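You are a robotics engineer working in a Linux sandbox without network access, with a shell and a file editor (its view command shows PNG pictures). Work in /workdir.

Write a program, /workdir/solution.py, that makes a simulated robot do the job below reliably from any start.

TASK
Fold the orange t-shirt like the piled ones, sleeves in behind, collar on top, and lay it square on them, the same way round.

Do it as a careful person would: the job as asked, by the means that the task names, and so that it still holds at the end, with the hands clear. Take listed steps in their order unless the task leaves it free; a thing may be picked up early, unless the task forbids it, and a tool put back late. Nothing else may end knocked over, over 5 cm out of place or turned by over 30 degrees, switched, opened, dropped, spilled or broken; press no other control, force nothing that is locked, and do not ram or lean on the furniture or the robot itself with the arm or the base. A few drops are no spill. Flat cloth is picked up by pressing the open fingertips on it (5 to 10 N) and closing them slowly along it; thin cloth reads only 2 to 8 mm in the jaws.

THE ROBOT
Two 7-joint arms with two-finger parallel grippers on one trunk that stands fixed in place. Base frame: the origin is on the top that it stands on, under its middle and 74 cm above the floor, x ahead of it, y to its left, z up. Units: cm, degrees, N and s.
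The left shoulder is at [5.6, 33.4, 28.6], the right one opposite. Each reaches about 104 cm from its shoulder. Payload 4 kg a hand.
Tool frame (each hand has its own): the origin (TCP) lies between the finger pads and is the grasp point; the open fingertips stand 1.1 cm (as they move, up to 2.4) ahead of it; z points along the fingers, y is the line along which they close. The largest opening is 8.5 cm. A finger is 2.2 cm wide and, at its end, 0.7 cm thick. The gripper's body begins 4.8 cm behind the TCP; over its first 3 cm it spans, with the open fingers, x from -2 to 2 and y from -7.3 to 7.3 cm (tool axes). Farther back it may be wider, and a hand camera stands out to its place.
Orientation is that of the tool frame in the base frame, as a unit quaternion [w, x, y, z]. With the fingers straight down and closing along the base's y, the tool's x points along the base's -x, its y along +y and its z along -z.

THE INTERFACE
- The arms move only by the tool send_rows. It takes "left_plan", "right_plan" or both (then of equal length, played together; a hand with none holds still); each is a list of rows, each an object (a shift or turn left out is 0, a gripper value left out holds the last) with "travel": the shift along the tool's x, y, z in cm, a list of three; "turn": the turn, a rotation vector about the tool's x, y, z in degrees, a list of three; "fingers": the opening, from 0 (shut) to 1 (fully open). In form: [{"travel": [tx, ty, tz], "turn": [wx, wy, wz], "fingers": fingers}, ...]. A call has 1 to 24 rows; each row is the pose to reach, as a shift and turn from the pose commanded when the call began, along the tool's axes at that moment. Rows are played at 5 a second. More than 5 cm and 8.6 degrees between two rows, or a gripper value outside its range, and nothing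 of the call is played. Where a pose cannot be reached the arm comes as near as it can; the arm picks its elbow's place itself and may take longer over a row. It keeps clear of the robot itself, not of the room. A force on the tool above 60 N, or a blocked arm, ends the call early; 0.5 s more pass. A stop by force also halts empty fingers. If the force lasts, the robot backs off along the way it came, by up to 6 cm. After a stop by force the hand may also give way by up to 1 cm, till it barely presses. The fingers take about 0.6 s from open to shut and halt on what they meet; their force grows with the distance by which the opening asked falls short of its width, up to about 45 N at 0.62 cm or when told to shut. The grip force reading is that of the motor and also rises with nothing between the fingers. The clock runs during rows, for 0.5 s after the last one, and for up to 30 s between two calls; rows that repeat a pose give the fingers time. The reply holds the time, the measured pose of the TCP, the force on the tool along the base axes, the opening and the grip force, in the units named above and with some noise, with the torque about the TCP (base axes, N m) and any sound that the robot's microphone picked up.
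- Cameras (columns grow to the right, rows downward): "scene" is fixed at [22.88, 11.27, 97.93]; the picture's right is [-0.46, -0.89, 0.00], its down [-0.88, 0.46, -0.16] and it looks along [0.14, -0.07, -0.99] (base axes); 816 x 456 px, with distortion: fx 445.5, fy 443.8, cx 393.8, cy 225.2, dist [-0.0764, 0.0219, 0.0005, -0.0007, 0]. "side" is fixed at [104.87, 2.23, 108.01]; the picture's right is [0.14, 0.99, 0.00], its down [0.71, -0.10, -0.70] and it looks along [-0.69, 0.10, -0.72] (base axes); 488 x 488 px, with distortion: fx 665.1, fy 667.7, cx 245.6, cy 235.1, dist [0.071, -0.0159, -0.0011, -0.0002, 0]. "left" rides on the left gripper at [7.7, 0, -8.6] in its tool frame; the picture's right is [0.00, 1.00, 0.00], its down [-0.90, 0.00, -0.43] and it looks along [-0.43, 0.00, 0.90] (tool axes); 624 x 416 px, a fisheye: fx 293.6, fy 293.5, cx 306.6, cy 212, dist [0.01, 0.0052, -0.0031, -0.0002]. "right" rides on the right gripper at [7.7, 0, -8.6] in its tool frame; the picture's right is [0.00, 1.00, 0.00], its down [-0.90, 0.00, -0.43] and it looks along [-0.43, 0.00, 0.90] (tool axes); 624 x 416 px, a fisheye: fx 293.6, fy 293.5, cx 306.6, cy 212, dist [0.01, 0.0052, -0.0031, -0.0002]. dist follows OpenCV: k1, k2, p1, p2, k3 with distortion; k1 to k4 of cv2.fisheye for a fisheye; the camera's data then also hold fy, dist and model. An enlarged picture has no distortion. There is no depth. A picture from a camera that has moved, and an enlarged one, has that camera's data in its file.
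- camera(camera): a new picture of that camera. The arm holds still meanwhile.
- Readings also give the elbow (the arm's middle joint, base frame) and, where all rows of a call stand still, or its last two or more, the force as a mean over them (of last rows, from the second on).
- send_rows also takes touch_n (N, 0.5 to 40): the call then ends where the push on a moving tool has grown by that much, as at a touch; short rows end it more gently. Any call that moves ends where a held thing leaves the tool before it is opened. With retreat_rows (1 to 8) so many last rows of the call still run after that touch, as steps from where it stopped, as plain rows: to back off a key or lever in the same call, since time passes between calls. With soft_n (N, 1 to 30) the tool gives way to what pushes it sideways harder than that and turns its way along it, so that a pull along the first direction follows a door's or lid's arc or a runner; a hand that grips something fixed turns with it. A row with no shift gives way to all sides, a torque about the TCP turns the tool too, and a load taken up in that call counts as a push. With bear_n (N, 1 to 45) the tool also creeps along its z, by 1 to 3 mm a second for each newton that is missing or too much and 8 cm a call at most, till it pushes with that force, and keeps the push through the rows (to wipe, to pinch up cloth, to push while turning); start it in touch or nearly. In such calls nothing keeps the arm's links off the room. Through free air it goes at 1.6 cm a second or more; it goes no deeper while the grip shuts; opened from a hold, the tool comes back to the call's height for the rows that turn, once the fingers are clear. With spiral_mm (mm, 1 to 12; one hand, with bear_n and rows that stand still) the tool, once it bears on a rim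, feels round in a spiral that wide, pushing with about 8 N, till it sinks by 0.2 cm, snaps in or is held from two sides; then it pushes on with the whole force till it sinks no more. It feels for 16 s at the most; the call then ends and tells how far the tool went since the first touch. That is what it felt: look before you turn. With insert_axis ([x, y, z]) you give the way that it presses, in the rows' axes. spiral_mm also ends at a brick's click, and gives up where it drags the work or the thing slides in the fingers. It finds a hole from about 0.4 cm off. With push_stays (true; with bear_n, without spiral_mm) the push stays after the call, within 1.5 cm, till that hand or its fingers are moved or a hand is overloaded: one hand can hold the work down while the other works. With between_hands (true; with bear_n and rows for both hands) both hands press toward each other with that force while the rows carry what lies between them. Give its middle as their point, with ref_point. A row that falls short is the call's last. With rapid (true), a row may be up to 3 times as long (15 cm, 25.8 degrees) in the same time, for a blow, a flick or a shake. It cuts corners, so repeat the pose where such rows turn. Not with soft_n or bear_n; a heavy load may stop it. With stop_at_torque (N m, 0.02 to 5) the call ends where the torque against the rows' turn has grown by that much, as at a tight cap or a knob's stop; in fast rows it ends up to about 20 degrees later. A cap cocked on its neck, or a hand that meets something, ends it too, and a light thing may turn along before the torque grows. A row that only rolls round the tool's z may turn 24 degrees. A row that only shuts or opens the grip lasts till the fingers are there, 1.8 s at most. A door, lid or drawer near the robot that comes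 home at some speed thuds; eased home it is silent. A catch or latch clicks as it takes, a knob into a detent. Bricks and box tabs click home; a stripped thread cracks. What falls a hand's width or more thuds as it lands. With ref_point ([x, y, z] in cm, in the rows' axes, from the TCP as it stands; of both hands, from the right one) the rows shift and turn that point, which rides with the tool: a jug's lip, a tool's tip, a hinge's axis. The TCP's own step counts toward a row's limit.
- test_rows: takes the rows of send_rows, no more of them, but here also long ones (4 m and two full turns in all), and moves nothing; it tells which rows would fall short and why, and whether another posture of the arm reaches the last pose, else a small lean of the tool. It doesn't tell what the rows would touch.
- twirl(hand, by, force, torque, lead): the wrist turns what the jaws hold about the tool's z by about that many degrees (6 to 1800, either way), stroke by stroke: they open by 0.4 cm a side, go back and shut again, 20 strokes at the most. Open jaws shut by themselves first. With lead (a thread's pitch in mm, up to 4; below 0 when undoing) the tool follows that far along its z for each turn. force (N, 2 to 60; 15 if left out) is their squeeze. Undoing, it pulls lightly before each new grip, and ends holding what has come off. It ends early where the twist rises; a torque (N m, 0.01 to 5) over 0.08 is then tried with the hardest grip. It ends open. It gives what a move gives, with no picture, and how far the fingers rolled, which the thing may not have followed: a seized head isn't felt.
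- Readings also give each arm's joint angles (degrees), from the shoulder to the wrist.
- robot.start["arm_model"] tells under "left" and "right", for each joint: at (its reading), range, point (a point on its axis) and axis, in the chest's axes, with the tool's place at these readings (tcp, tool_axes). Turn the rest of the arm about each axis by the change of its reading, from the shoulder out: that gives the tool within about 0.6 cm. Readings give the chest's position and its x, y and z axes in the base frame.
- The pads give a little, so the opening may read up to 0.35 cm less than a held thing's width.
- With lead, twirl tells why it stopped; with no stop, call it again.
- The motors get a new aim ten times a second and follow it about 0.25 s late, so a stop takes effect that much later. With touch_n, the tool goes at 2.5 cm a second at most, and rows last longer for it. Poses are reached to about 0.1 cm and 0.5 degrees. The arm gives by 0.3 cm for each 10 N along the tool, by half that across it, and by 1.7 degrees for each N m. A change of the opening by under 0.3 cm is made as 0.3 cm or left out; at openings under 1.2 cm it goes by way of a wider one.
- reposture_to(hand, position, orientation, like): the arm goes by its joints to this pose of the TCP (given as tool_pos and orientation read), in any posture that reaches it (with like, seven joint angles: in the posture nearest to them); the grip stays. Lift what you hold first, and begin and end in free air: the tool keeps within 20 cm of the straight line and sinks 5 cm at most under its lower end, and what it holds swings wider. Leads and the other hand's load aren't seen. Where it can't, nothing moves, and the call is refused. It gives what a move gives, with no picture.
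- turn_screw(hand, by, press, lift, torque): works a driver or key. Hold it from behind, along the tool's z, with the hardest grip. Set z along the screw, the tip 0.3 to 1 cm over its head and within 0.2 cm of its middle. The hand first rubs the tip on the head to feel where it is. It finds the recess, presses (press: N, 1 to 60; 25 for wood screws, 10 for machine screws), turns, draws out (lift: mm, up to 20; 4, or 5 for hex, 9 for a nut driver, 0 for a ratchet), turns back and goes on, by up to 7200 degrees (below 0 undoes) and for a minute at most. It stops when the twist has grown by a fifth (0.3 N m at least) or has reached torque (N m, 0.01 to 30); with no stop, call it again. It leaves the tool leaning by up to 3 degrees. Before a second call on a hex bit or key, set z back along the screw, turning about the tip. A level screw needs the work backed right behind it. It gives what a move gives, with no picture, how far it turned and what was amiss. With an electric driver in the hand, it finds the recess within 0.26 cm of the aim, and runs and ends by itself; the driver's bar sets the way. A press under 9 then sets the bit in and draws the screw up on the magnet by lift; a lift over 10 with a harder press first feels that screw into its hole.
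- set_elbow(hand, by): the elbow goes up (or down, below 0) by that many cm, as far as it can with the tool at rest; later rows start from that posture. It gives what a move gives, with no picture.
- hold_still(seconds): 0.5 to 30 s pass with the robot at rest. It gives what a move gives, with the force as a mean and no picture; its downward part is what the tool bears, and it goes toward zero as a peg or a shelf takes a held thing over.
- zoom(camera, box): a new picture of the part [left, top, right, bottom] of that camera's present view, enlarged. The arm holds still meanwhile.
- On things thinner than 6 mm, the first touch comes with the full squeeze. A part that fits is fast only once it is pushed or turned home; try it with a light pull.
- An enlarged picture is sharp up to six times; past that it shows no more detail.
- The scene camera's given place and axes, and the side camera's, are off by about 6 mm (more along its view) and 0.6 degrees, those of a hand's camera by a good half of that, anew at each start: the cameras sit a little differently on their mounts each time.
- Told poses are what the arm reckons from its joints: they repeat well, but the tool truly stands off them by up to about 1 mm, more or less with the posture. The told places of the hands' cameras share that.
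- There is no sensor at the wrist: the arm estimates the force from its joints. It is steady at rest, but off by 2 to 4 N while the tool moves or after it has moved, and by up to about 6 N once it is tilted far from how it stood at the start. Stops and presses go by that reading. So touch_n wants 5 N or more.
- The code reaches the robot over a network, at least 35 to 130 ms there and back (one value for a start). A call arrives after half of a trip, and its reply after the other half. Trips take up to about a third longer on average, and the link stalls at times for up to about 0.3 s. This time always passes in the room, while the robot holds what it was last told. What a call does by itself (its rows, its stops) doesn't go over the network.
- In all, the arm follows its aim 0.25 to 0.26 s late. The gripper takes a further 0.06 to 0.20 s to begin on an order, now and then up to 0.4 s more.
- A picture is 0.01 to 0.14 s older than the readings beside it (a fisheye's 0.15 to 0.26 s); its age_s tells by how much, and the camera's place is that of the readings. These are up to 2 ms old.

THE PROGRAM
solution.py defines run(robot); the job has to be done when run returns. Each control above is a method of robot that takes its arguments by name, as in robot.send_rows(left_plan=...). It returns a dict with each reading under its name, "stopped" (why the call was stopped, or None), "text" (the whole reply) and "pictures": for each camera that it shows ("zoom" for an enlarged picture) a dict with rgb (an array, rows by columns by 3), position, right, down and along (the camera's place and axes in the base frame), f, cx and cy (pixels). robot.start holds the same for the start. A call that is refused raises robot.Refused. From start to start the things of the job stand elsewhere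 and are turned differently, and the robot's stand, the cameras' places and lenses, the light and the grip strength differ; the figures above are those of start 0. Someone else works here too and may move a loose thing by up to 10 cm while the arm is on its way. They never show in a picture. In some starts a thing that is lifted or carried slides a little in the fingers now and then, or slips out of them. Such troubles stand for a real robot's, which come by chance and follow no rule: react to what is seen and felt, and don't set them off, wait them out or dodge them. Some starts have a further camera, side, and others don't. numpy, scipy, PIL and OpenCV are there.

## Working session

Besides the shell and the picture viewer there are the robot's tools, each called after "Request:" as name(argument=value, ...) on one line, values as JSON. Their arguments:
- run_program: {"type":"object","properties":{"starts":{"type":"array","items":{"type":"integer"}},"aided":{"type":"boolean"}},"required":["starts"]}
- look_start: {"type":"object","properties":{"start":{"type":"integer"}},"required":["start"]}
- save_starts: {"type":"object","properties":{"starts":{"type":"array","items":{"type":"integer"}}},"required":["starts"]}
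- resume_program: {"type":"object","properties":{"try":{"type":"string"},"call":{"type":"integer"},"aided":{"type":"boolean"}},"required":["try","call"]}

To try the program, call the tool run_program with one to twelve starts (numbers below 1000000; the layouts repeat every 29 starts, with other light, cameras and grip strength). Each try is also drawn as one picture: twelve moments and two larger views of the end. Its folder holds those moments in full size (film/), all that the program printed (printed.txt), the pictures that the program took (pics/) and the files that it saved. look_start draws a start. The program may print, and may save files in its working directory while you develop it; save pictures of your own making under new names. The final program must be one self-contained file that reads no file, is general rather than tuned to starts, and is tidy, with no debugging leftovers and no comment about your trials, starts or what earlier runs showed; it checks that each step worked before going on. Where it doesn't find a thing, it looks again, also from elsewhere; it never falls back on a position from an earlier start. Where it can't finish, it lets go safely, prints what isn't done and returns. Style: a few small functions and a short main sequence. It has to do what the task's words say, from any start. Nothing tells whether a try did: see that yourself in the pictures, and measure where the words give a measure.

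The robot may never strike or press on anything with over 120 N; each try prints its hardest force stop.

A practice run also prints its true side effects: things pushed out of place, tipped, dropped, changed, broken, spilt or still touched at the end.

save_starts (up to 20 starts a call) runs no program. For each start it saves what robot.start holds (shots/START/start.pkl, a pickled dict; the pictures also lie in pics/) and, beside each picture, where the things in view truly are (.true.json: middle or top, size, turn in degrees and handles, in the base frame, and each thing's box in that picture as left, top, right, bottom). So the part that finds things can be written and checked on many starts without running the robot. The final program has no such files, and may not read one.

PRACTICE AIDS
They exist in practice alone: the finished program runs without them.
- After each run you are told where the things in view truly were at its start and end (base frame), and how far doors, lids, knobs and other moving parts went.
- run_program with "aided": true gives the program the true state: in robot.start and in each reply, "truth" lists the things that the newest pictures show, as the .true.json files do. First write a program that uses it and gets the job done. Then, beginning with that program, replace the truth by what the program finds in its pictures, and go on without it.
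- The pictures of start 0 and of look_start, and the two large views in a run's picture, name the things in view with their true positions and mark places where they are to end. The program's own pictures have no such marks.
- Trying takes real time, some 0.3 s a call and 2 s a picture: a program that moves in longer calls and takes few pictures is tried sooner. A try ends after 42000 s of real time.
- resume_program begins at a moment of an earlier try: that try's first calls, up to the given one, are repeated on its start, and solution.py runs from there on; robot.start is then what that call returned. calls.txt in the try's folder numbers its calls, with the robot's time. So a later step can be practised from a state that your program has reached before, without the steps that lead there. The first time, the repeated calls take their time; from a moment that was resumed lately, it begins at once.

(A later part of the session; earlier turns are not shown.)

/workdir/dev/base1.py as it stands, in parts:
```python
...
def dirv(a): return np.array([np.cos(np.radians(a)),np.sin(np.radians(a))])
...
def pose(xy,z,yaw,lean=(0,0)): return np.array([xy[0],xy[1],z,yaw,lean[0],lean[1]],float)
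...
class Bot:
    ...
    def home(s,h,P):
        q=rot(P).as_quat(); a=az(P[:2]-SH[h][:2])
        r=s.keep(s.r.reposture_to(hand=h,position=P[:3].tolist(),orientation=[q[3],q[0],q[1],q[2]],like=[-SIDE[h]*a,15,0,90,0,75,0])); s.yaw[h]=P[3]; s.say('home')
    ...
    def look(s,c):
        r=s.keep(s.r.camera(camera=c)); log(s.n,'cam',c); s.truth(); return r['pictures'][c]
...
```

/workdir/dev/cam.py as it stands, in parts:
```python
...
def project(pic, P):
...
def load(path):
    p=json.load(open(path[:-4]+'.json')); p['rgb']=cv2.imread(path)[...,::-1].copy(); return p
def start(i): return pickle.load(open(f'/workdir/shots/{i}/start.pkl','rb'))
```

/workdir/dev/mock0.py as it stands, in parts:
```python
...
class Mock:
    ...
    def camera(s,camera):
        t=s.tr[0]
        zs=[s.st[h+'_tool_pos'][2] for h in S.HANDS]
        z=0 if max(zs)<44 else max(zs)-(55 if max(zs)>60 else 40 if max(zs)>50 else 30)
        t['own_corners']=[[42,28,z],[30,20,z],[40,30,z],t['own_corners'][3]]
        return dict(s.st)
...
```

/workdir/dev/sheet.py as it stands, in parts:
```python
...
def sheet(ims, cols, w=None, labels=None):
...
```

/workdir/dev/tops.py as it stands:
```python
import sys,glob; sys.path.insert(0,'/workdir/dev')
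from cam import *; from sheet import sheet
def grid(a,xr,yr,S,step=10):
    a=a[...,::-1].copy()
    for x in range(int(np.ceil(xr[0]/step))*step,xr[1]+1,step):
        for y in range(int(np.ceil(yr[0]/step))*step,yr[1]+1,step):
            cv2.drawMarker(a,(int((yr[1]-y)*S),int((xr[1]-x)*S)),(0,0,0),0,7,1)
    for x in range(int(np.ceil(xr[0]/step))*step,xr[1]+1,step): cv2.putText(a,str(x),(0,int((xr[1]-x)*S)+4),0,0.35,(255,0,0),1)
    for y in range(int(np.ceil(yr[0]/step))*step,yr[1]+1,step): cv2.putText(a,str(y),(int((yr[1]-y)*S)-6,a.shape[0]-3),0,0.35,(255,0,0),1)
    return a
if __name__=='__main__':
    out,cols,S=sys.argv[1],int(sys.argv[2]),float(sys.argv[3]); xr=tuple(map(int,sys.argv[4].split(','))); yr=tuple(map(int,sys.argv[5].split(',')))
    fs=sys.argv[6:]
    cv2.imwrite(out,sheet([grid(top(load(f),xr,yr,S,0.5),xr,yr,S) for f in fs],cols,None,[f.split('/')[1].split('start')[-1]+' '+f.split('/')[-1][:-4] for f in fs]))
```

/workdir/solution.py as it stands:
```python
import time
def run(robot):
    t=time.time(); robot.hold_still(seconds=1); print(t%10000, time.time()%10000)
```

View /workdir/tmp/b.png

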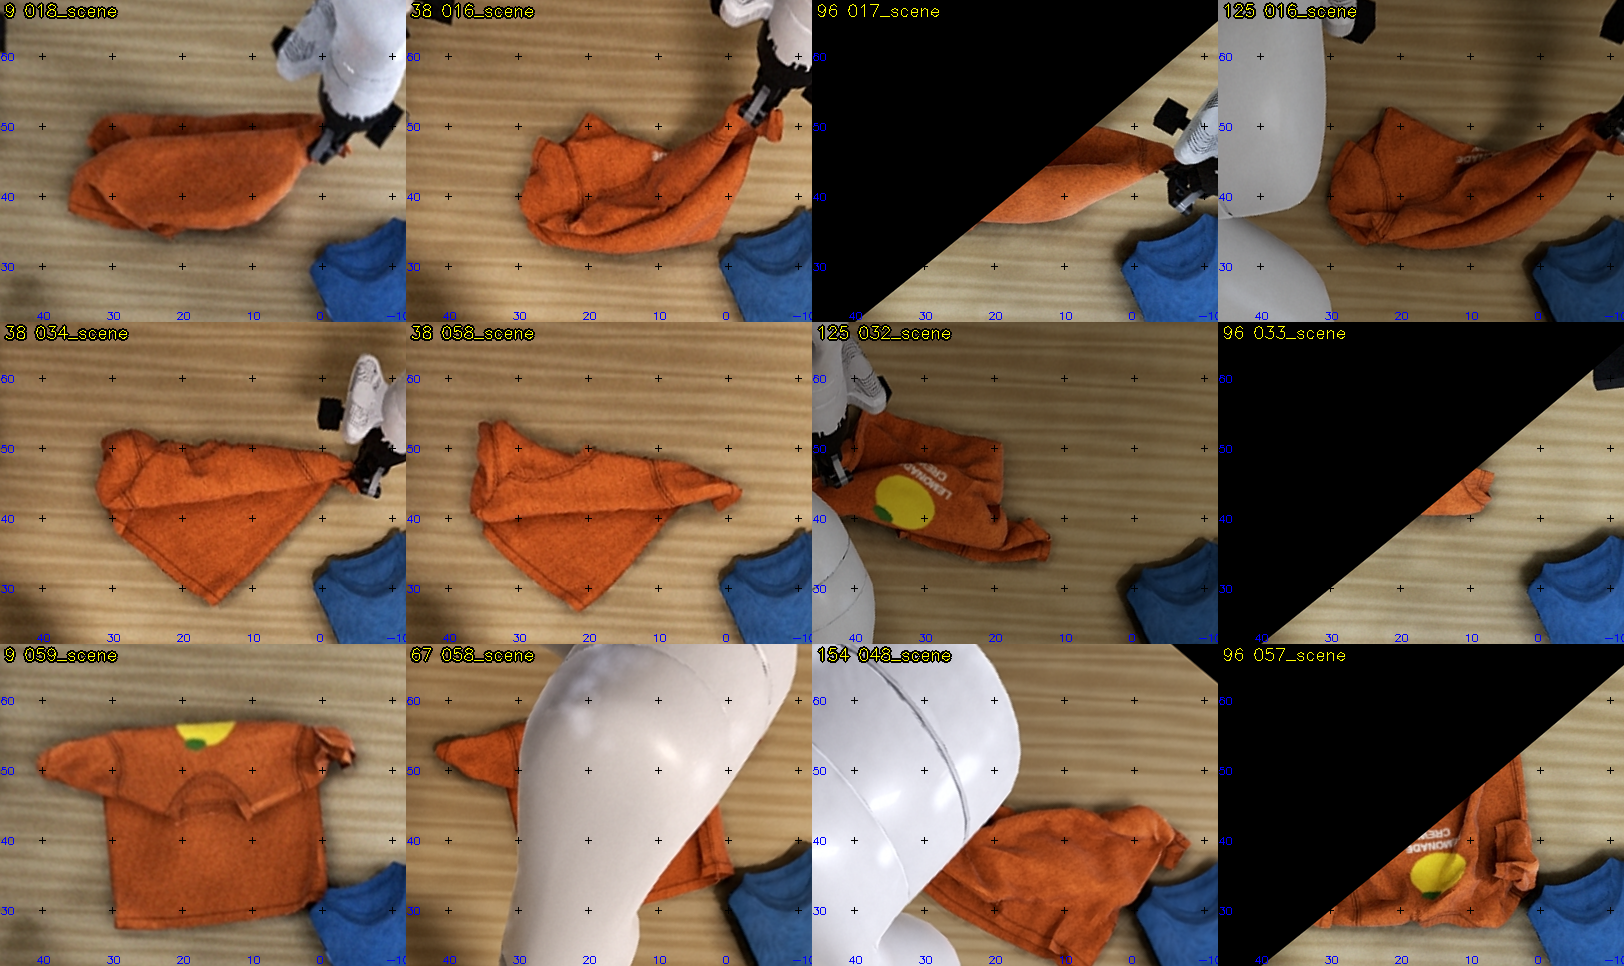

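```bash
cd /workdir; cat > tmp/t3.py <<'E'
import sys; sys.path.insert(0,'dev')
from cam import *; from sheet import sheet
from scipy.spatial.transform import Rotation as Rot
HAND=np.array([[0,0,0.5,2],[0,2.8,-4.5,2.8],[0,-2.8,-4.5,2.8],[0,0,-10,4.4],[0,0,-17,4.6],[0,0,-24,4.6],[0,0,-31,5.2],[7.7,0,-10,2.8],[5.5,2.5,-17,3],[5.5,-2.5,-17,3]])
POST=np.array([[0,0,3,6],[2,0,10,5],[-3,0,20,3],[-6,0,30,3],[-9,0,40,3],[-12,0,50,3],[-15,0,60,3]])
ims=[]
for i,c in ((0,'side'),(2,'side'),(17,'scene'),(12,'scene'),(1,'scene'),(16,'scene')):
    st=start(i); p=st['pictures'][c]; im=cv2.resize(p['rgb'][...,::-1],None,fx=1.2,fy=1.2)
    sp=list(POST)
    for h in ('left','right'):
        q=st[h+'_orientation']; R=Rot.from_quat([*q[1:],q[0]]); sp+=list(np.c_[R.apply(HAND[:,:3])+st[h+'_tool_pos'],HAND[:,3]])
    for s in sp:
        u=project(p,s[:3])*1.2; d=(s[:3]-p['position'])@p['along']
        if u[0]>-1000: cv2.circle(im,tuple(u.astype(int)),int(s[3]/d*p['f']*1.2),(0,0,255),1)
    ims.append(im)
cv2.imwrite('tmp/a.png',sheet(ims,2))
print(start(0)['arm_model']['left']['range'])
E
python3 tmp/t3.py
```

```text
[[-175.0, 175.0], [-126.0, 126.0], [-175.0, 175.0], [2.0, 145.0], [-175.0, 175.0], [-117.0, 117.0], [-175.0, 175.0]]
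```

View /workdir/tmp/a.png

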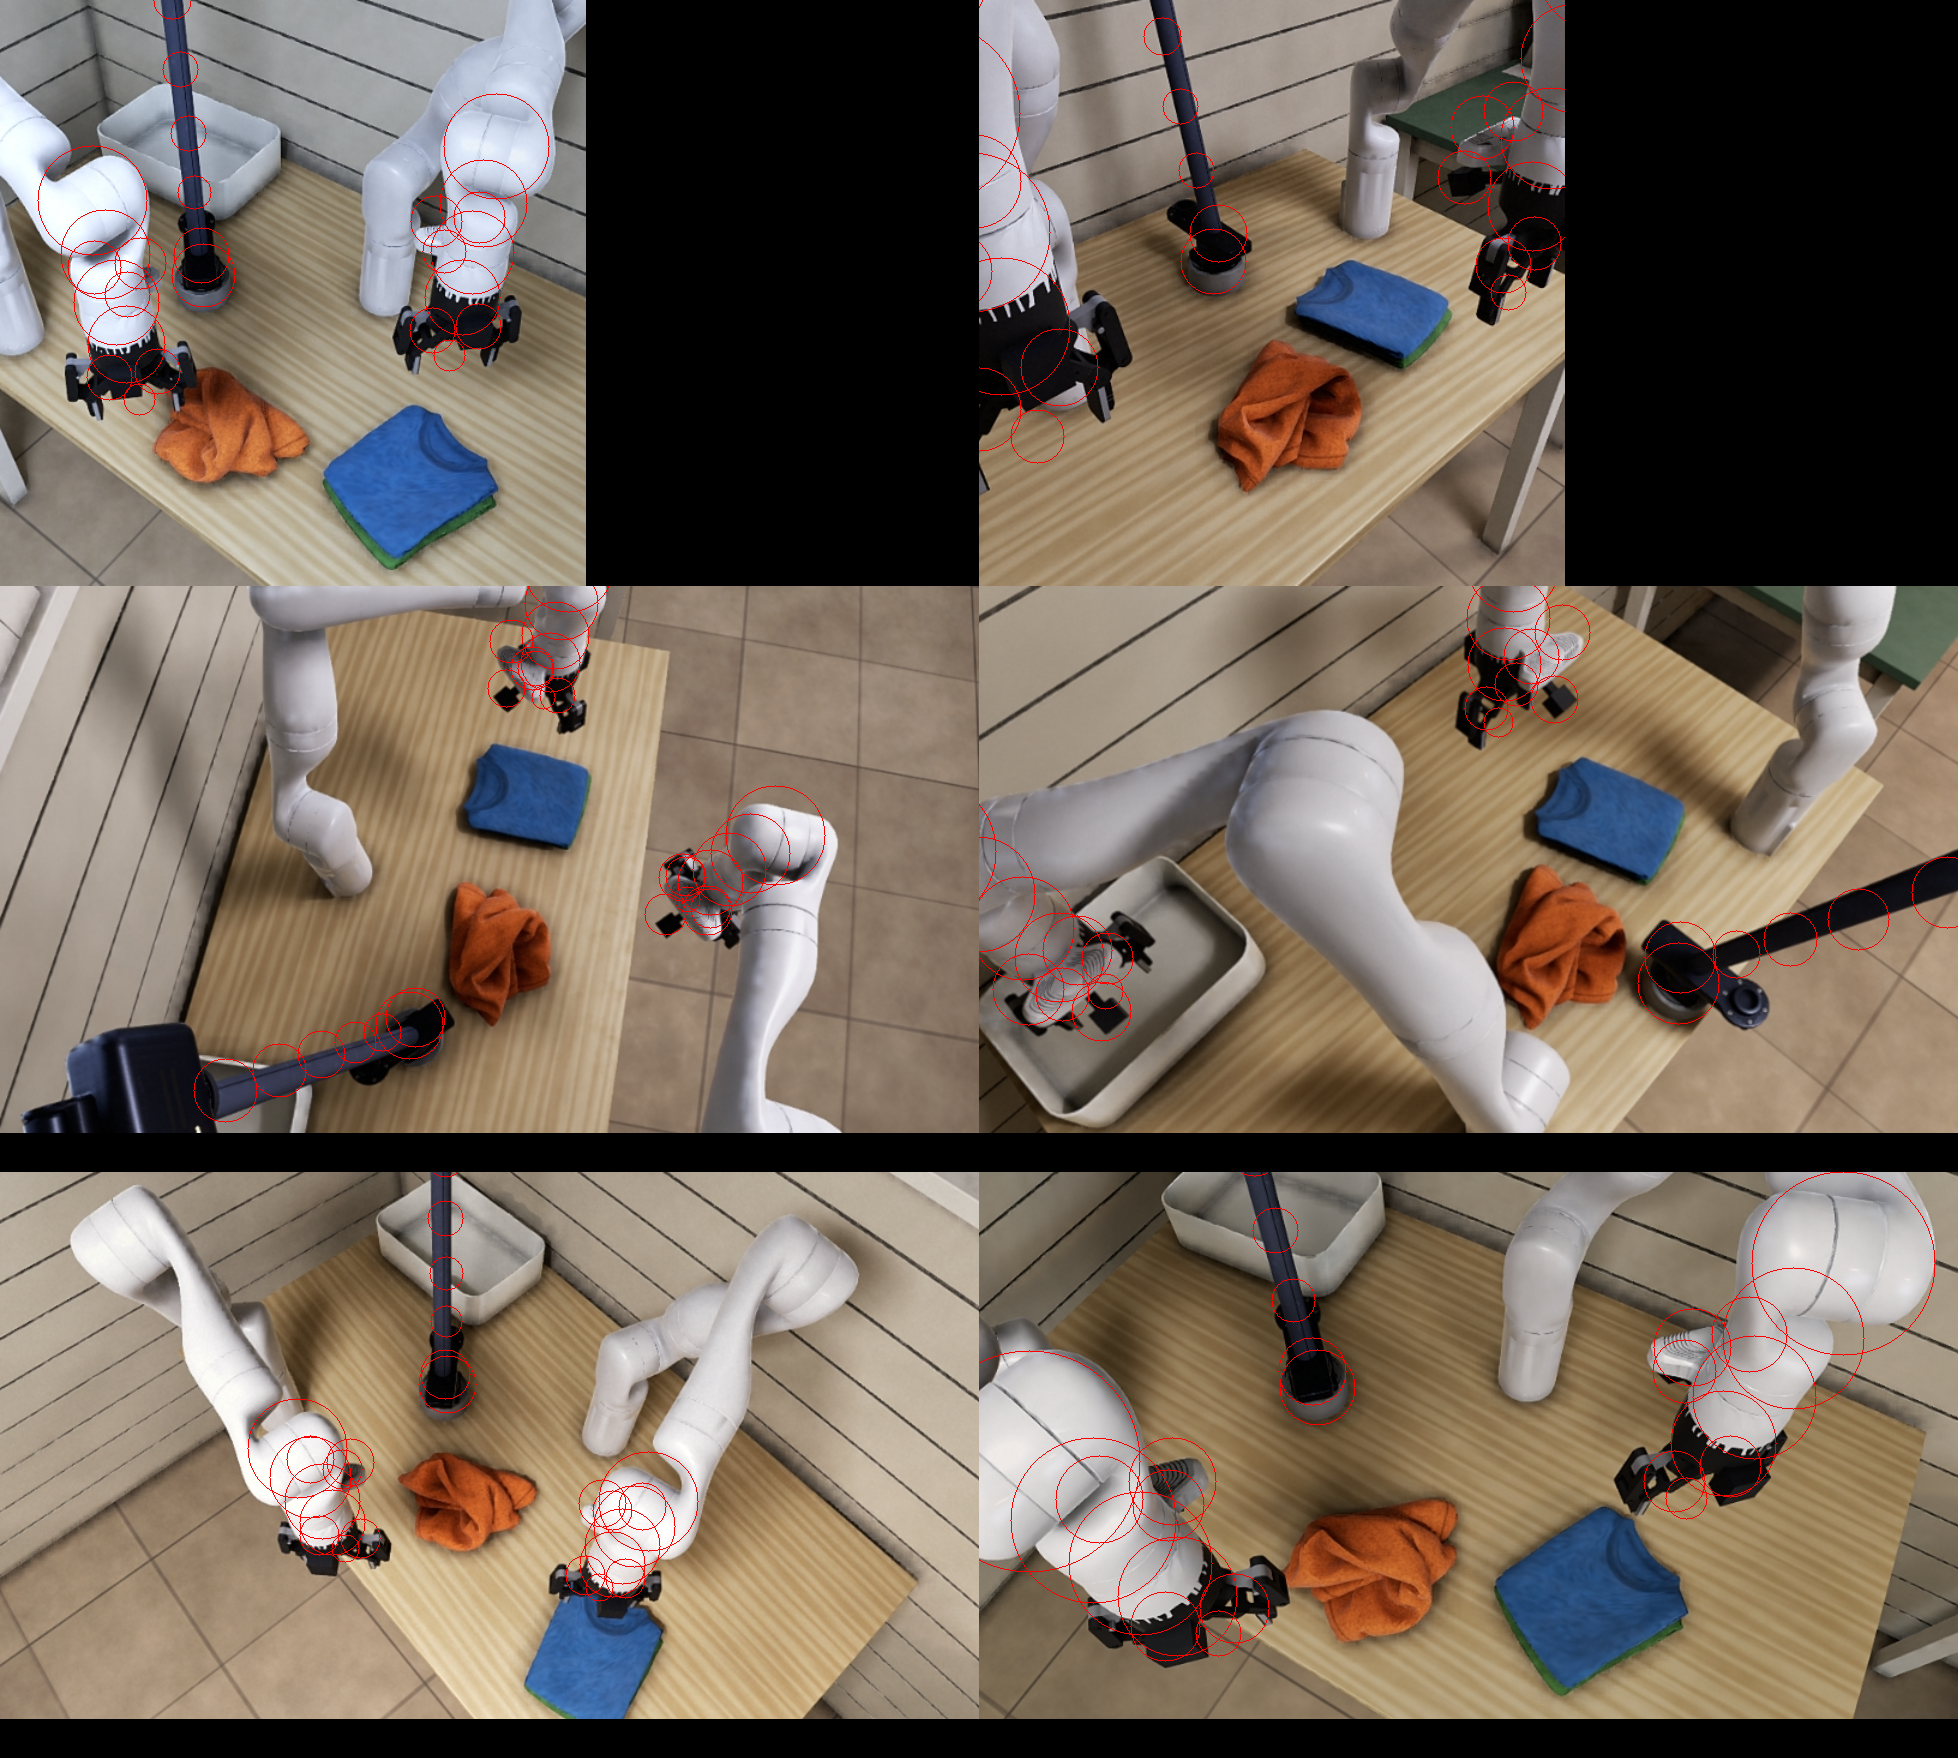

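```bash
cd /workdir; cat dev/base1.py > solution.py; cat >> solution.py <<'E'
def run(robot):
    b=Bot(robot)
    b.home('left',pose((38,27),50,-10,dirv(-10)*13)); b.home('right',pose((38,-27),50,10,dirv(10)*13))
    for c in ('left','right','scene'): b.look(c)
E
python3 - <<'E'
import json
for i in range(29):
    T={t['name'].split()[-2] if 'tub' not in t['name'] else 'tub':t for t in json.load(open(f'/workdir/shots/{i}/pics/000_scene.true.json'))['things']}
    print(i,T['blue']['centre'][:2],T['blue']['yaw'],T['orange']['centre'][:2],T['orange']['own_corners'][3][:2],T.get('tub',{}).get('centre'))
E
```

```text
0 [44.4, 28.3] 28.0 [31.3, 1.7] [35.2, 10.8] None
1 [49.8, 30.4] 65.0 [22.5, 6.5] [20.8, 16.2] None
2 [25.3, 12.2] 104.0 [31.6, -11.7] [23.9, -5.6] None
3 [48.0, 39.6] 59.0 [24.5, -1.1] [26.9, 8.5] None
4 [29.4, 9.0] 77.0 [36.8, -22.8] [30.9, -14.9] None
5 [34.2, 26.4] 98.0 [31.9, -14.4] [23.3, -9.6] None
6 [31.8, 19.8] 109.0 [26.1, -9.5] [19.7, -1.9] None
7 [52.8, 23.9] 33.0 [34.7, 6.4] [38.8, 15.4] None
8 [47.0, 35.2] 34.0 [24.1, 0.4] [28.5, 9.3] None
9 [25.1, -9.6] -68.0 [20.5, 15.7] [23.6, 6.4] [57.0, 67.0, 5.0]
10 [45.0, 41.2] 32.0 [24.8, 2.9] [25.1, 12.8] None
11 [49.9, 36.8] 19.0 [38.5, 6.5] [40.8, 16.1] None
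12 [25.6, -15.6] -75.0 [17.5, 6.9] [25.1, 0.6] [57.0, 57.0, 5.0]
13 [40.3, 36.6] 60.0 [26.4, -2.6] [29.3, 6.9] None
14 [53.3, 26.5] 58.0 [33.7, 3.2] [32.9, 13.0] None
15 [29.7, 12.2] 59.0 [28.1, -13.1] [23.7, -4.2] None
16 [42.8, 29.8] 16.0 [30.5, 3.2] [26.9, 12.4] None
17 [42.3, 26.2] 41.0 [20.7, 5.7] [22.4, 15.4] None
18 [30.2, 18.7] 88.0 [30.5, -17.9] [23.0, -11.4] None
19 [39.2, 34.5] 50.0 [27.9, -2.4] [27.4, 7.5] None
20 [30.6, 22.8] 87.0 [33.8, -22.9] [27.0, -15.7] None
21 [25.3, 6.5] 90.0 [32.6, -29.3] [25.0, -22.9] None
22 [23.0, 12.8] 123.0 [31.7, -10.6] [27.4, -1.6] None
23 [23.1, 11.6] 61.0 [33.9, -16.0] [28.6, -7.6] None
24 [47.9, 42.4] 19.0 [32.1, 5.0] [33.0, 14.8] None
25 [29.6, 22.6] 90.0 [31.1, -17.5] [26.2, -8.9] None
26 [23.7, 5.8] 64.0 [26.9, -18.6] [23.5, -9.4] None
27 [22.6, 12.7] 111.0 [27.0, -9.3] [23.8, 0.0] None
28 [46.0, 27.8] 28.0 [21.0, 1.3] [18.5, 10.8] None
```

Request:
run_program(starts=[290,291,292,294,297,299,301,302,307,308,310,312])

```text
start 290: the program ran to its end; ended at 15 s after 5 calls; force stops 0; side effects: none; picture: runs/011_start290/film.png
truly, at the start (base frame, cm): orange t-shirt middle [31.3, 1.7, 2.6], its own corners (two of the hem, then the upper outer ends) [[31.2, 3.6, 0.1], [27.4, -2.0, 0.1], [25.1, -5.5, 0.5], [35.2, 10.8, 0.1]], the middle of its top edge [21.0, -3.3, 0.1], 24% lying open; folded blue t-shirt middle [44.4, 28.3, 3.1], turned 28.0 degrees; folded green t-shirt middle [45.3, 28.5, 1.0], turned 26.0 degrees
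truly, at the end (base frame, cm): orange t-shirt middle [31.3, 1.7, 2.6], its own corners (two of the hem, then the upper outer ends) [[31.2, 3.6, 0.1], [27.4, -2.0, 0.1], [25.1, -5.5, 0.5], [35.2, 10.8, 0.1]], the middle of its top edge [21.0, -3.3, 0.1], 24% lying open

start 291: the program ran to its end; ended at 16 s after 5 calls; force stops 0; side effects: none; picture: runs/011_start291/film.png
truly, at the start (base frame, cm): orange t-shirt middle [22.5, 6.5, 2.6], its own corners (two of the hem, then the upper outer ends) [[21.4, 8.0, 0.1], [21.2, 1.3, 0.1], [21.1, -2.9, 0.5], [20.8, 16.2, 0.1]], the middle of its top edge [16.4, -3.3, 0.1], 24% lying open; folded blue t-shirt middle [49.8, 30.3, 3.1], turned 65.0 degrees; folded green t-shirt middle [50.1, 30.9, 1.0], turned 63.0 degrees
truly, at the end (base frame, cm): orange t-shirt middle [22.5, 6.5, 2.6], its own corners (two of the hem, then the upper outer ends) [[21.4, 8.0, 0.1], [21.2, 1.3, 0.1], [21.1, -2.9, 0.5], [20.8, 16.2, 0.1]], the middle of its top edge [16.4, -3.3, 0.1], 24% lying open

start 292: the program ran to its end; ended at 16 s after 5 calls; force stops 0; side effects: none; picture: runs/011_start292/film.png
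truly, at the start (base frame, cm): orange t-shirt middle [31.6, -11.7, 2.6], its own corners (two of the hem, then the upper outer ends) [[29.8, -11.4, 0.1], [34.1, -16.5, 0.1], [36.8, -19.7, 0.5], [23.9, -5.6, 0.1]], the middle of its top edge [33.6, -23.1, 0.1], 24% lying open; folded blue t-shirt middle [25.3, 12.2, 3.1], turned 104.0 degrees; folded green t-shirt middle [25.1, 12.4, 1.0], turned 101.0 degrees
truly, at the end (base frame, cm): orange t-shirt middle [31.6, -11.7, 2.6], its own corners (two of the hem, then the upper outer ends) [[29.8, -11.4, 0.1], [34.1, -16.5, 0.1], [36.8, -19.7, 0.5], [23.9, -5.6, 0.1]], the middle of its top edge [33.6, -23.1, 0.1], 24% lying open

start 294: the program ran to its end; ended at 16 s after 5 calls; force stops 0; side effects: none; picture: runs/011_start294/film.png
truly, at the start (base frame, cm): orange t-shirt middle [36.8, -22.8, 2.6], its own corners (two of the hem, then the upper outer ends) [[35.1, -22.0, 0.1], [38.0, -28.0, 0.1], [39.8, -31.8, 0.5], [30.9, -14.9, 0.1]], the middle of its top edge [35.8, -34.3, 0.1], 24% lying open; folded blue t-shirt middle [29.4, 9.0, 3.1], turned 77.0 degrees; folded green t-shirt middle [29.8, 10.0, 1.0], turned 74.0 degrees
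truly, at the end (base frame, cm): orange t-shirt middle [36.8, -22.8, 2.6], its own corners (two of the hem, then the upper outer ends) [[35.1, -22.0, 0.1], [38.0, -28.0, 0.1], [39.8, -31.8, 0.5], [30.9, -14.9, 0.1]], the middle of its top edge [35.8, -34.3, 0.1], 24% lying open

start 297: the program ran to its end; ended at 17 s after 5 calls; force stops 0; side effects: none; picture: runs/011_start297/film.png
truly, at the start (base frame, cm): orange t-shirt middle [34.7, 6.4, 2.6], its own corners (two of the hem, then the upper outer ends) [[34.7, 8.3, 0.1], [30.7, 2.9, 0.1], [28.3, -0.6, 0.5], [38.8, 15.4, 0.1]], the middle of its top edge [24.2, 1.7, 0.1], 24% lying open; folded blue t-shirt middle [52.8, 23.9, 3.1], turned 33.0 degrees; folded green t-shirt middle [53.9, 24.4, 1.0], turned 30.0 degrees
truly, at the end (base frame, cm): orange t-shirt middle [34.7, 6.4, 2.6], its own corners (two of the hem, then the upper outer ends) [[34.7, 8.3, 0.1], [30.7, 2.9, 0.1], [28.3, -0.6, 0.5], [38.8, 15.4, 0.1]], the middle of its top edge [24.2, 1.7, 0.1], 24% lying open

start 299: the program ran to its end; ended at 16 s after 5 calls; force stops 0; side effects: none; picture: runs/011_start299/film.png
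truly, at the start (base frame, cm): orange t-shirt middle [20.5, 15.7, 2.6], its own corners (two of the hem, then the upper outer ends) [[21.9, 14.4, 0.1], [21.1, 21.0, 0.1], [20.5, 25.2, 0.5], [23.6, 6.4, 0.1]], the middle of its top edge [25.1, 26.3, 0.1], 24% lying open; folded blue t-shirt middle [25.1, -9.6, 3.1], turned -68.0 degrees; folded green t-shirt middle [25.3, -10.4, 1.0], turned -70.0 degrees; white laundry tub middle [57.0, 67.0, 5.0], turned -87.0 degrees
truly, at the end (base frame, cm): orange t-shirt middle [20.5, 15.7, 2.6], its own corners (two of the hem, then the upper outer ends) [[21.9, 14.4, 0.1], [21.1, 21.0, 0.1], [20.5, 25.2, 0.5], [23.6, 6.4, 0.1]], the middle of its top edge [25.1, 26.3, 0.1], 24% lying open

start 301: the program ran to its end; ended at 15 s after 5 calls; force stops 0; side effects: none; picture: runs/011_start301/film.png
truly, at the start (base frame, cm): orange t-shirt middle [38.5, 6.5, 2.6], its own corners (two of the hem, then the upper outer ends) [[38.0, 8.3, 0.1], [35.2, 2.3, 0.1], [33.5, -1.6, 0.5], [40.8, 16.1, 0.1]], the middle of its top edge [29.1, -0.1, 0.1], 24% lying open; folded blue t-shirt middle [49.9, 36.8, 3.1], turned 19.0 degrees; folded green t-shirt middle [50.5, 36.4, 1.0], turned 17.0 degrees
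truly, at the end (base frame, cm): orange t-shirt middle [38.5, 6.5, 2.6], its own corners (two of the hem, then the upper outer ends) [[38.0, 8.3, 0.1], [35.2, 2.3, 0.1], [33.5, -1.6, 0.5], [40.8, 16.1, 0.1]], the middle of its top edge [29.1, -0.1, 0.1], 24% lying open

start 302: the program ran to its end; ended at 16 s after 5 calls; force stops 0; side effects: none; picture: runs/011_start302/film.png
truly, at the start (base frame, cm): orange t-shirt middle [17.5, 6.9, 2.6], its own corners (two of the hem, then the upper outer ends) [[19.4, 6.5, 0.1], [15.2, 11.7, 0.1], [12.5, 15.0, 0.5], [25.1, 0.6, 0.1]], the middle of its top edge [15.9, 18.3, 0.1], 24% lying open; white laundry tub middle [57.0, 57.0, 5.0], turned -87.0 degrees; folded blue t-shirt middle [25.6, -15.6, 3.1], turned -75.0 degrees; folded green t-shirt middle [25.8, -15.8, 1.0], turned -78.0 degrees
truly, at the end (base frame, cm): orange t-shirt middle [17.5, 6.9, 2.6], its own corners (two of the hem, then the upper outer ends) [[19.4, 6.5, 0.1], [15.2, 11.7, 0.1], [12.5, 15.0, 0.5], [25.1, 0.6, 0.1]], the middle of its top edge [15.9, 18.3, 0.1], 24% lying open

start 307: the program ran to its end; ended at 15 s after 5 calls; force stops 0; side effects: none; picture: runs/011_start307/film.png
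truly, at the start (base frame, cm): orange t-shirt middle [20.7, 5.7, 2.6], its own corners (two of the hem, then the upper outer ends) [[20.2, 7.5, 0.1], [17.8, 1.2, 0.1], [16.3, -2.7, 0.5], [22.4, 15.4, 0.1]], the middle of its top edge [11.8, -1.5, 0.1], 24% lying open; folded blue t-shirt middle [42.3, 26.2, 3.1], turned 41.0 degrees; folded green t-shirt middle [43.3, 26.9, 1.0], turned 38.0 degrees
truly, at the end (base frame, cm): orange t-shirt middle [20.7, 5.7, 2.6], its own corners (two of the hem, then the upper outer ends) [[20.2, 7.5, 0.1], [17.8, 1.2, 0.1], [16.3, -2.7, 0.5], [22.4, 15.4, 0.1]], the middle of its top edge [11.8, -1.5, 0.1], 24% lying open

start 308: the program ran to its end; ended at 16 s after 5 calls; force stops 0; side effects: none; picture: runs/011_start308/film.png
truly, at the start (base frame, cm): orange t-shirt middle [30.5, -17.9, 2.6], its own corners (two of the hem, then the upper outer ends) [[28.7, -17.4, 0.1], [32.7, -22.7, 0.1], [35.3, -26.0, 0.5], [23.0, -11.4, 0.1]], the middle of its top edge [31.9, -29.3, 0.1], 24% lying open; folded blue t-shirt middle [30.2, 18.7, 3.1], turned 88.0 degrees; folded green t-shirt middle [30.4, 19.8, 1.0], turned 86.0 degrees
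truly, at the end (base frame, cm): orange t-shirt middle [30.5, -17.9, 2.6], its own corners (two of the hem, then the upper outer ends) [[28.7, -17.4, 0.1], [32.7, -22.7, 0.1], [35.3, -26.0, 0.5], [23.0, -11.4, 0.1]], the middle of its top edge [31.9, -29.3, 0.1], 24% lying open

start 310: the program ran to its end; ended at 16 s after 5 calls; force stops 0; side effects: none; picture: runs/011_start310/film.png
truly, at the start (base frame, cm): orange t-shirt middle [33.8, -22.9, 2.6], its own corners (two of the hem, then the upper outer ends) [[32.0, -22.3, 0.1], [35.5, -27.9, 0.1], [37.7, -31.5, 0.5], [27.0, -15.7, 0.1]], the middle of its top edge [34.0, -34.4, 0.1], 24% lying open; folded blue t-shirt middle [30.6, 22.8, 3.1], turned 87.0 degrees
truly, at the end (base frame, cm): orange t-shirt middle [33.8, -22.9, 2.6], its own corners (two of the hem, then the upper outer ends) [[32.0, -22.3, 0.1], [35.5, -27.9, 0.1], [37.7, -31.5, 0.5], [27.0, -15.7, 0.1]], the middle of its top edge [34.0, -34.4, 0.1], 24% lying open

start 312: the program ran to its end; ended at 16 s after 5 calls; force stops 0; side effects: none; picture: runs/011_start312/film.png
truly, at the start (base frame, cm): orange t-shirt middle [31.7, -10.5, 2.6], its own corners (two of the hem, then the upper outer ends) [[30.2, -9.4, 0.1], [31.8, -15.9, 0.1], [32.9, -20.0, 0.5], [27.4, -1.6, 0.1]], the middle of its top edge [28.5, -21.6, 0.1], 23% lying open; folded blue t-shirt middle [23.0, 12.8, 3.1], turned 123.0 degrees; folded green t-shirt middle [22.7, 13.9, 1.0], turned 120.0 degrees
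truly, at the end (base frame, cm): orange t-shirt middle [31.7, -10.5, 2.6], its own corners (two of the hem, then the upper outer ends) [[30.2, -9.4, 0.1], [31.8, -15.9, 0.1], [32.9, -20.0, 0.5], [27.4, -1.6, 0.1]], the middle of its top edge [28.5, -21.6, 0.1], 23% lying open
```

```bash
cd /workdir; python3 dev/tops.py tmp/a.png 6 1.9 "-15,95" "-85,85" $(for s in 290 291 292 294 297 299 301 302 307 308 310 312; do ls runs/011_start$s/pics/00[1-9]_{left,right,scene}.png; done) && echo ok
```

```text
ok
```

View /workdir/tmp/a.png

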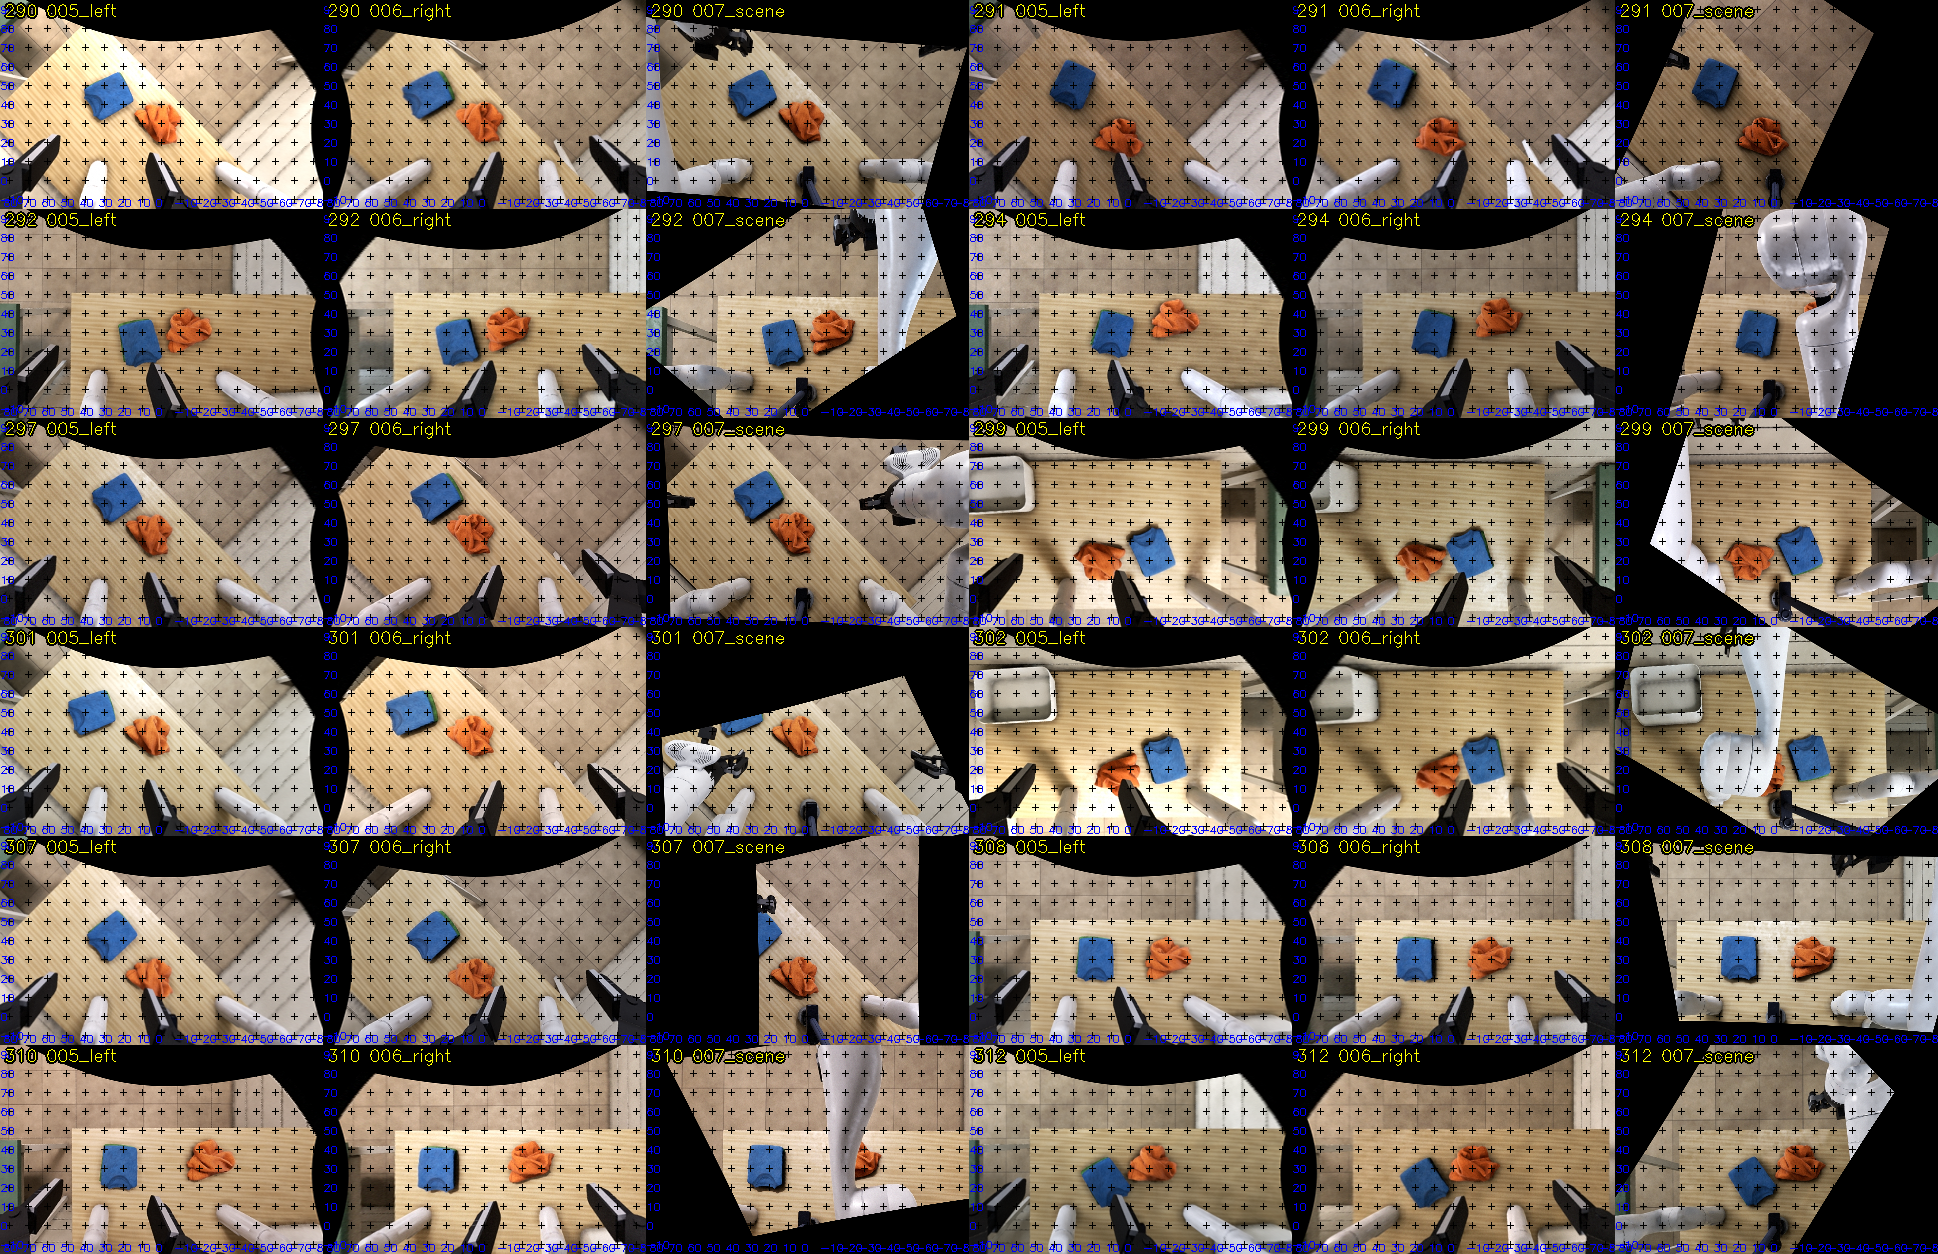

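```bash
cd /workdir; mkdir -p src; cat > src/a_base.py <<'E'
"""Fold the orange t-shirt like the piled ones and lay it square on them.

Places on the table are complex numbers (x + iy, cm) and directions are unit complex numbers.
A tool pose is [x, y, z, yaw, lean x, lean y]: the fingers point down but for the lean, and
yaw is the bearing of the hand's camera.
"""
import itertools
from collections import namedtuple

import cv2
import numpy as np
from scipy import ndimage
from scipy.spatial import cKDTree
from scipy.spatial.transform import Rotation


class Setback(Exception):
    """A step did not come out as it should."""


def heading(degrees):
    return np.exp(1j * np.radians(degrees))


def bearing(direction):
    return np.degrees(np.angle(direction))


def unit(vector):
    return vector / (np.abs(vector) + 1e-9)


def wrap(degrees):
    return (degrees + 180) % 360 - 180


def over(value):
    return np.maximum(value, 0)


def xy(places):
    return np.stack([np.real(places), np.imag(places)], -1)


def trace(corners, step=0.5):
    """Evenly spaced points along a line through the corners."""
    corners = np.asarray(corners, complex)
    along = np.r_[0, np.cumsum(np.abs(np.diff(corners)))]
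    return np.interp(np.arange(step / 2, along[-1], step), along, corners)


class Frame(namedtuple("Frame", "origin ahead")):
    """A place and a direction on the table; local points are ahead + i * leftward."""

    def world(self, local):
        return self.origin + self.ahead * local

    def local(self, world):
        return (world - self.origin) / self.ahead
E
cat > src/b_see.py <<'E'


# ---------------------------------------------------------------- seeing

CELL = 0.25
MAP_CORNER = -20 - 90j
MAP = MAP_CORNER + CELL * (np.arange(480)[:, None] + 1j * np.arange(720))


def lookup(layer, places):
    """The values of a map layer at these places."""
    cells = np.rint(xy(np.asarray(places) - MAP_CORNER) / CELL).astype(int)
    return layer[np.clip(cells[..., 0], 0, MAP.shape[0] - 1), np.clip(cells[..., 1], 0, MAP.shape[1] - 1)]


def disc(radius):
    size = 2 * round(radius / CELL) + 1
    return cv2.getStructuringElement(cv2.MORPH_ELLIPSE, (size, size))


def morph(mask, operation, radius):
    return cv2.morphologyEx(mask.astype(np.uint8), operation, disc(radius)) > 0


def depth_in(mask):
    """How far each cell lies inside the mask, in cm; below 0 outside."""
    inside, outside = (cv2.distanceTransform(m.astype(np.uint8), cv2.DIST_L2, 5) for m in (mask, ~mask))
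    return CELL * np.clip(inside - outside - np.where(mask, 0.5, -0.5), -400, 400)


def largest(mask):
    labels, count = ndimage.label(mask)
    return labels == 1 + np.argmax(np.bincount(labels.ravel())[1:]) if count else mask


def area(mask):
    return mask.sum() * CELL ** 2


def outline(mask):
    """The points round a mask, anticlockwise."""
    ring = max(cv2.findContours(mask.astype(np.uint8), cv2.RETR_EXTERNAL, cv2.CHAIN_APPROX_NONE)[0], key=len)
    return trace(MAP[ring[:, 0, 1], ring[:, 0, 0]], CELL)


def from_above(picture, height):
    """A hand camera's picture redrawn on the map, for things at that height; black where unseen."""
    rays = np.dstack([MAP.real, MAP.imag, np.full(MAP.shape, height)]) - picture["position"]
    right, down, along = (rays @ np.asarray(picture[axis]) for axis in ("right", "down", "along"))
    off_axis = np.hypot(right, down) + 1e-9
    angle = np.arctan2(off_axis, along)
    scale = angle * np.polyval([*picture["dist"][3::-1], 1], angle ** 2) / off_axis
    columns = np.where(angle < 1.05, right * scale * picture["f"] + picture["cx"], -9)
    rows = down * scale * picture["fy"] + picture["cy"]
    return cv2.remap(picture["rgb"], columns.astype(np.float32), rows.astype(np.float32), cv2.INTER_LINEAR)


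def tints(image, blur):
    """Redness, yellowness and brightness of each cell."""
    smooth = cv2.GaussianBlur(image.astype(np.float32), (0, 0), blur / CELL)
    red, green, blue = np.log(smooth + 6).transpose(2, 0, 1)
    return red - green, green - blue, smooth.max(2)
E
cat > tmp/t4.py <<'E'
import sys,glob; sys.path.insert(0,'dev')
from cam import load; from sheet import sheet
exec(open('src/a_base.py').read()+open('src/b_see.py').read())
def show(v,lo,hi): return cv2.applyColorMap(np.clip((v-lo)/(hi-lo)*255,0,255).astype(np.uint8),cv2.COLORMAP_TURBO)
ims=[]
for s in (290,291,292,299,301,302,308,310):
    for f in sorted(glob.glob(f'runs/011_start{s}/pics/00[56]_*.png')):
        im=from_above(load(f),0); a,b,v=tints(im,0.7)
        g=np.log(im[...,1].astype(np.float32)+6); g=cv2.GaussianBlur(g,(0,0),1)-cv2.GaussianBlur(g,(0,0),4)
        gx,gy=np.gradient(g); z=(gx+1j*gy); z=z*z/(np.abs(z)**2+1e-6)
        z=ndimage.gaussian_filter(z.real,8)+1j*ndimage.gaussian_filter(z.imag,8)
        near=(abs(MAP-20)<25); d=unit(z[near].sum())
        h=b-1.7*a; ref=np.median(h[near&(v>50)])
        ims+=[im[...,::-1],show(h-ref,-.15,.1),show((z/d).real,-.2,1)]
cv2.imwrite('tmp/a.png',sheet(ims,6,320))
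E
python3 tmp/t4.py
```

```text
(no output)
```

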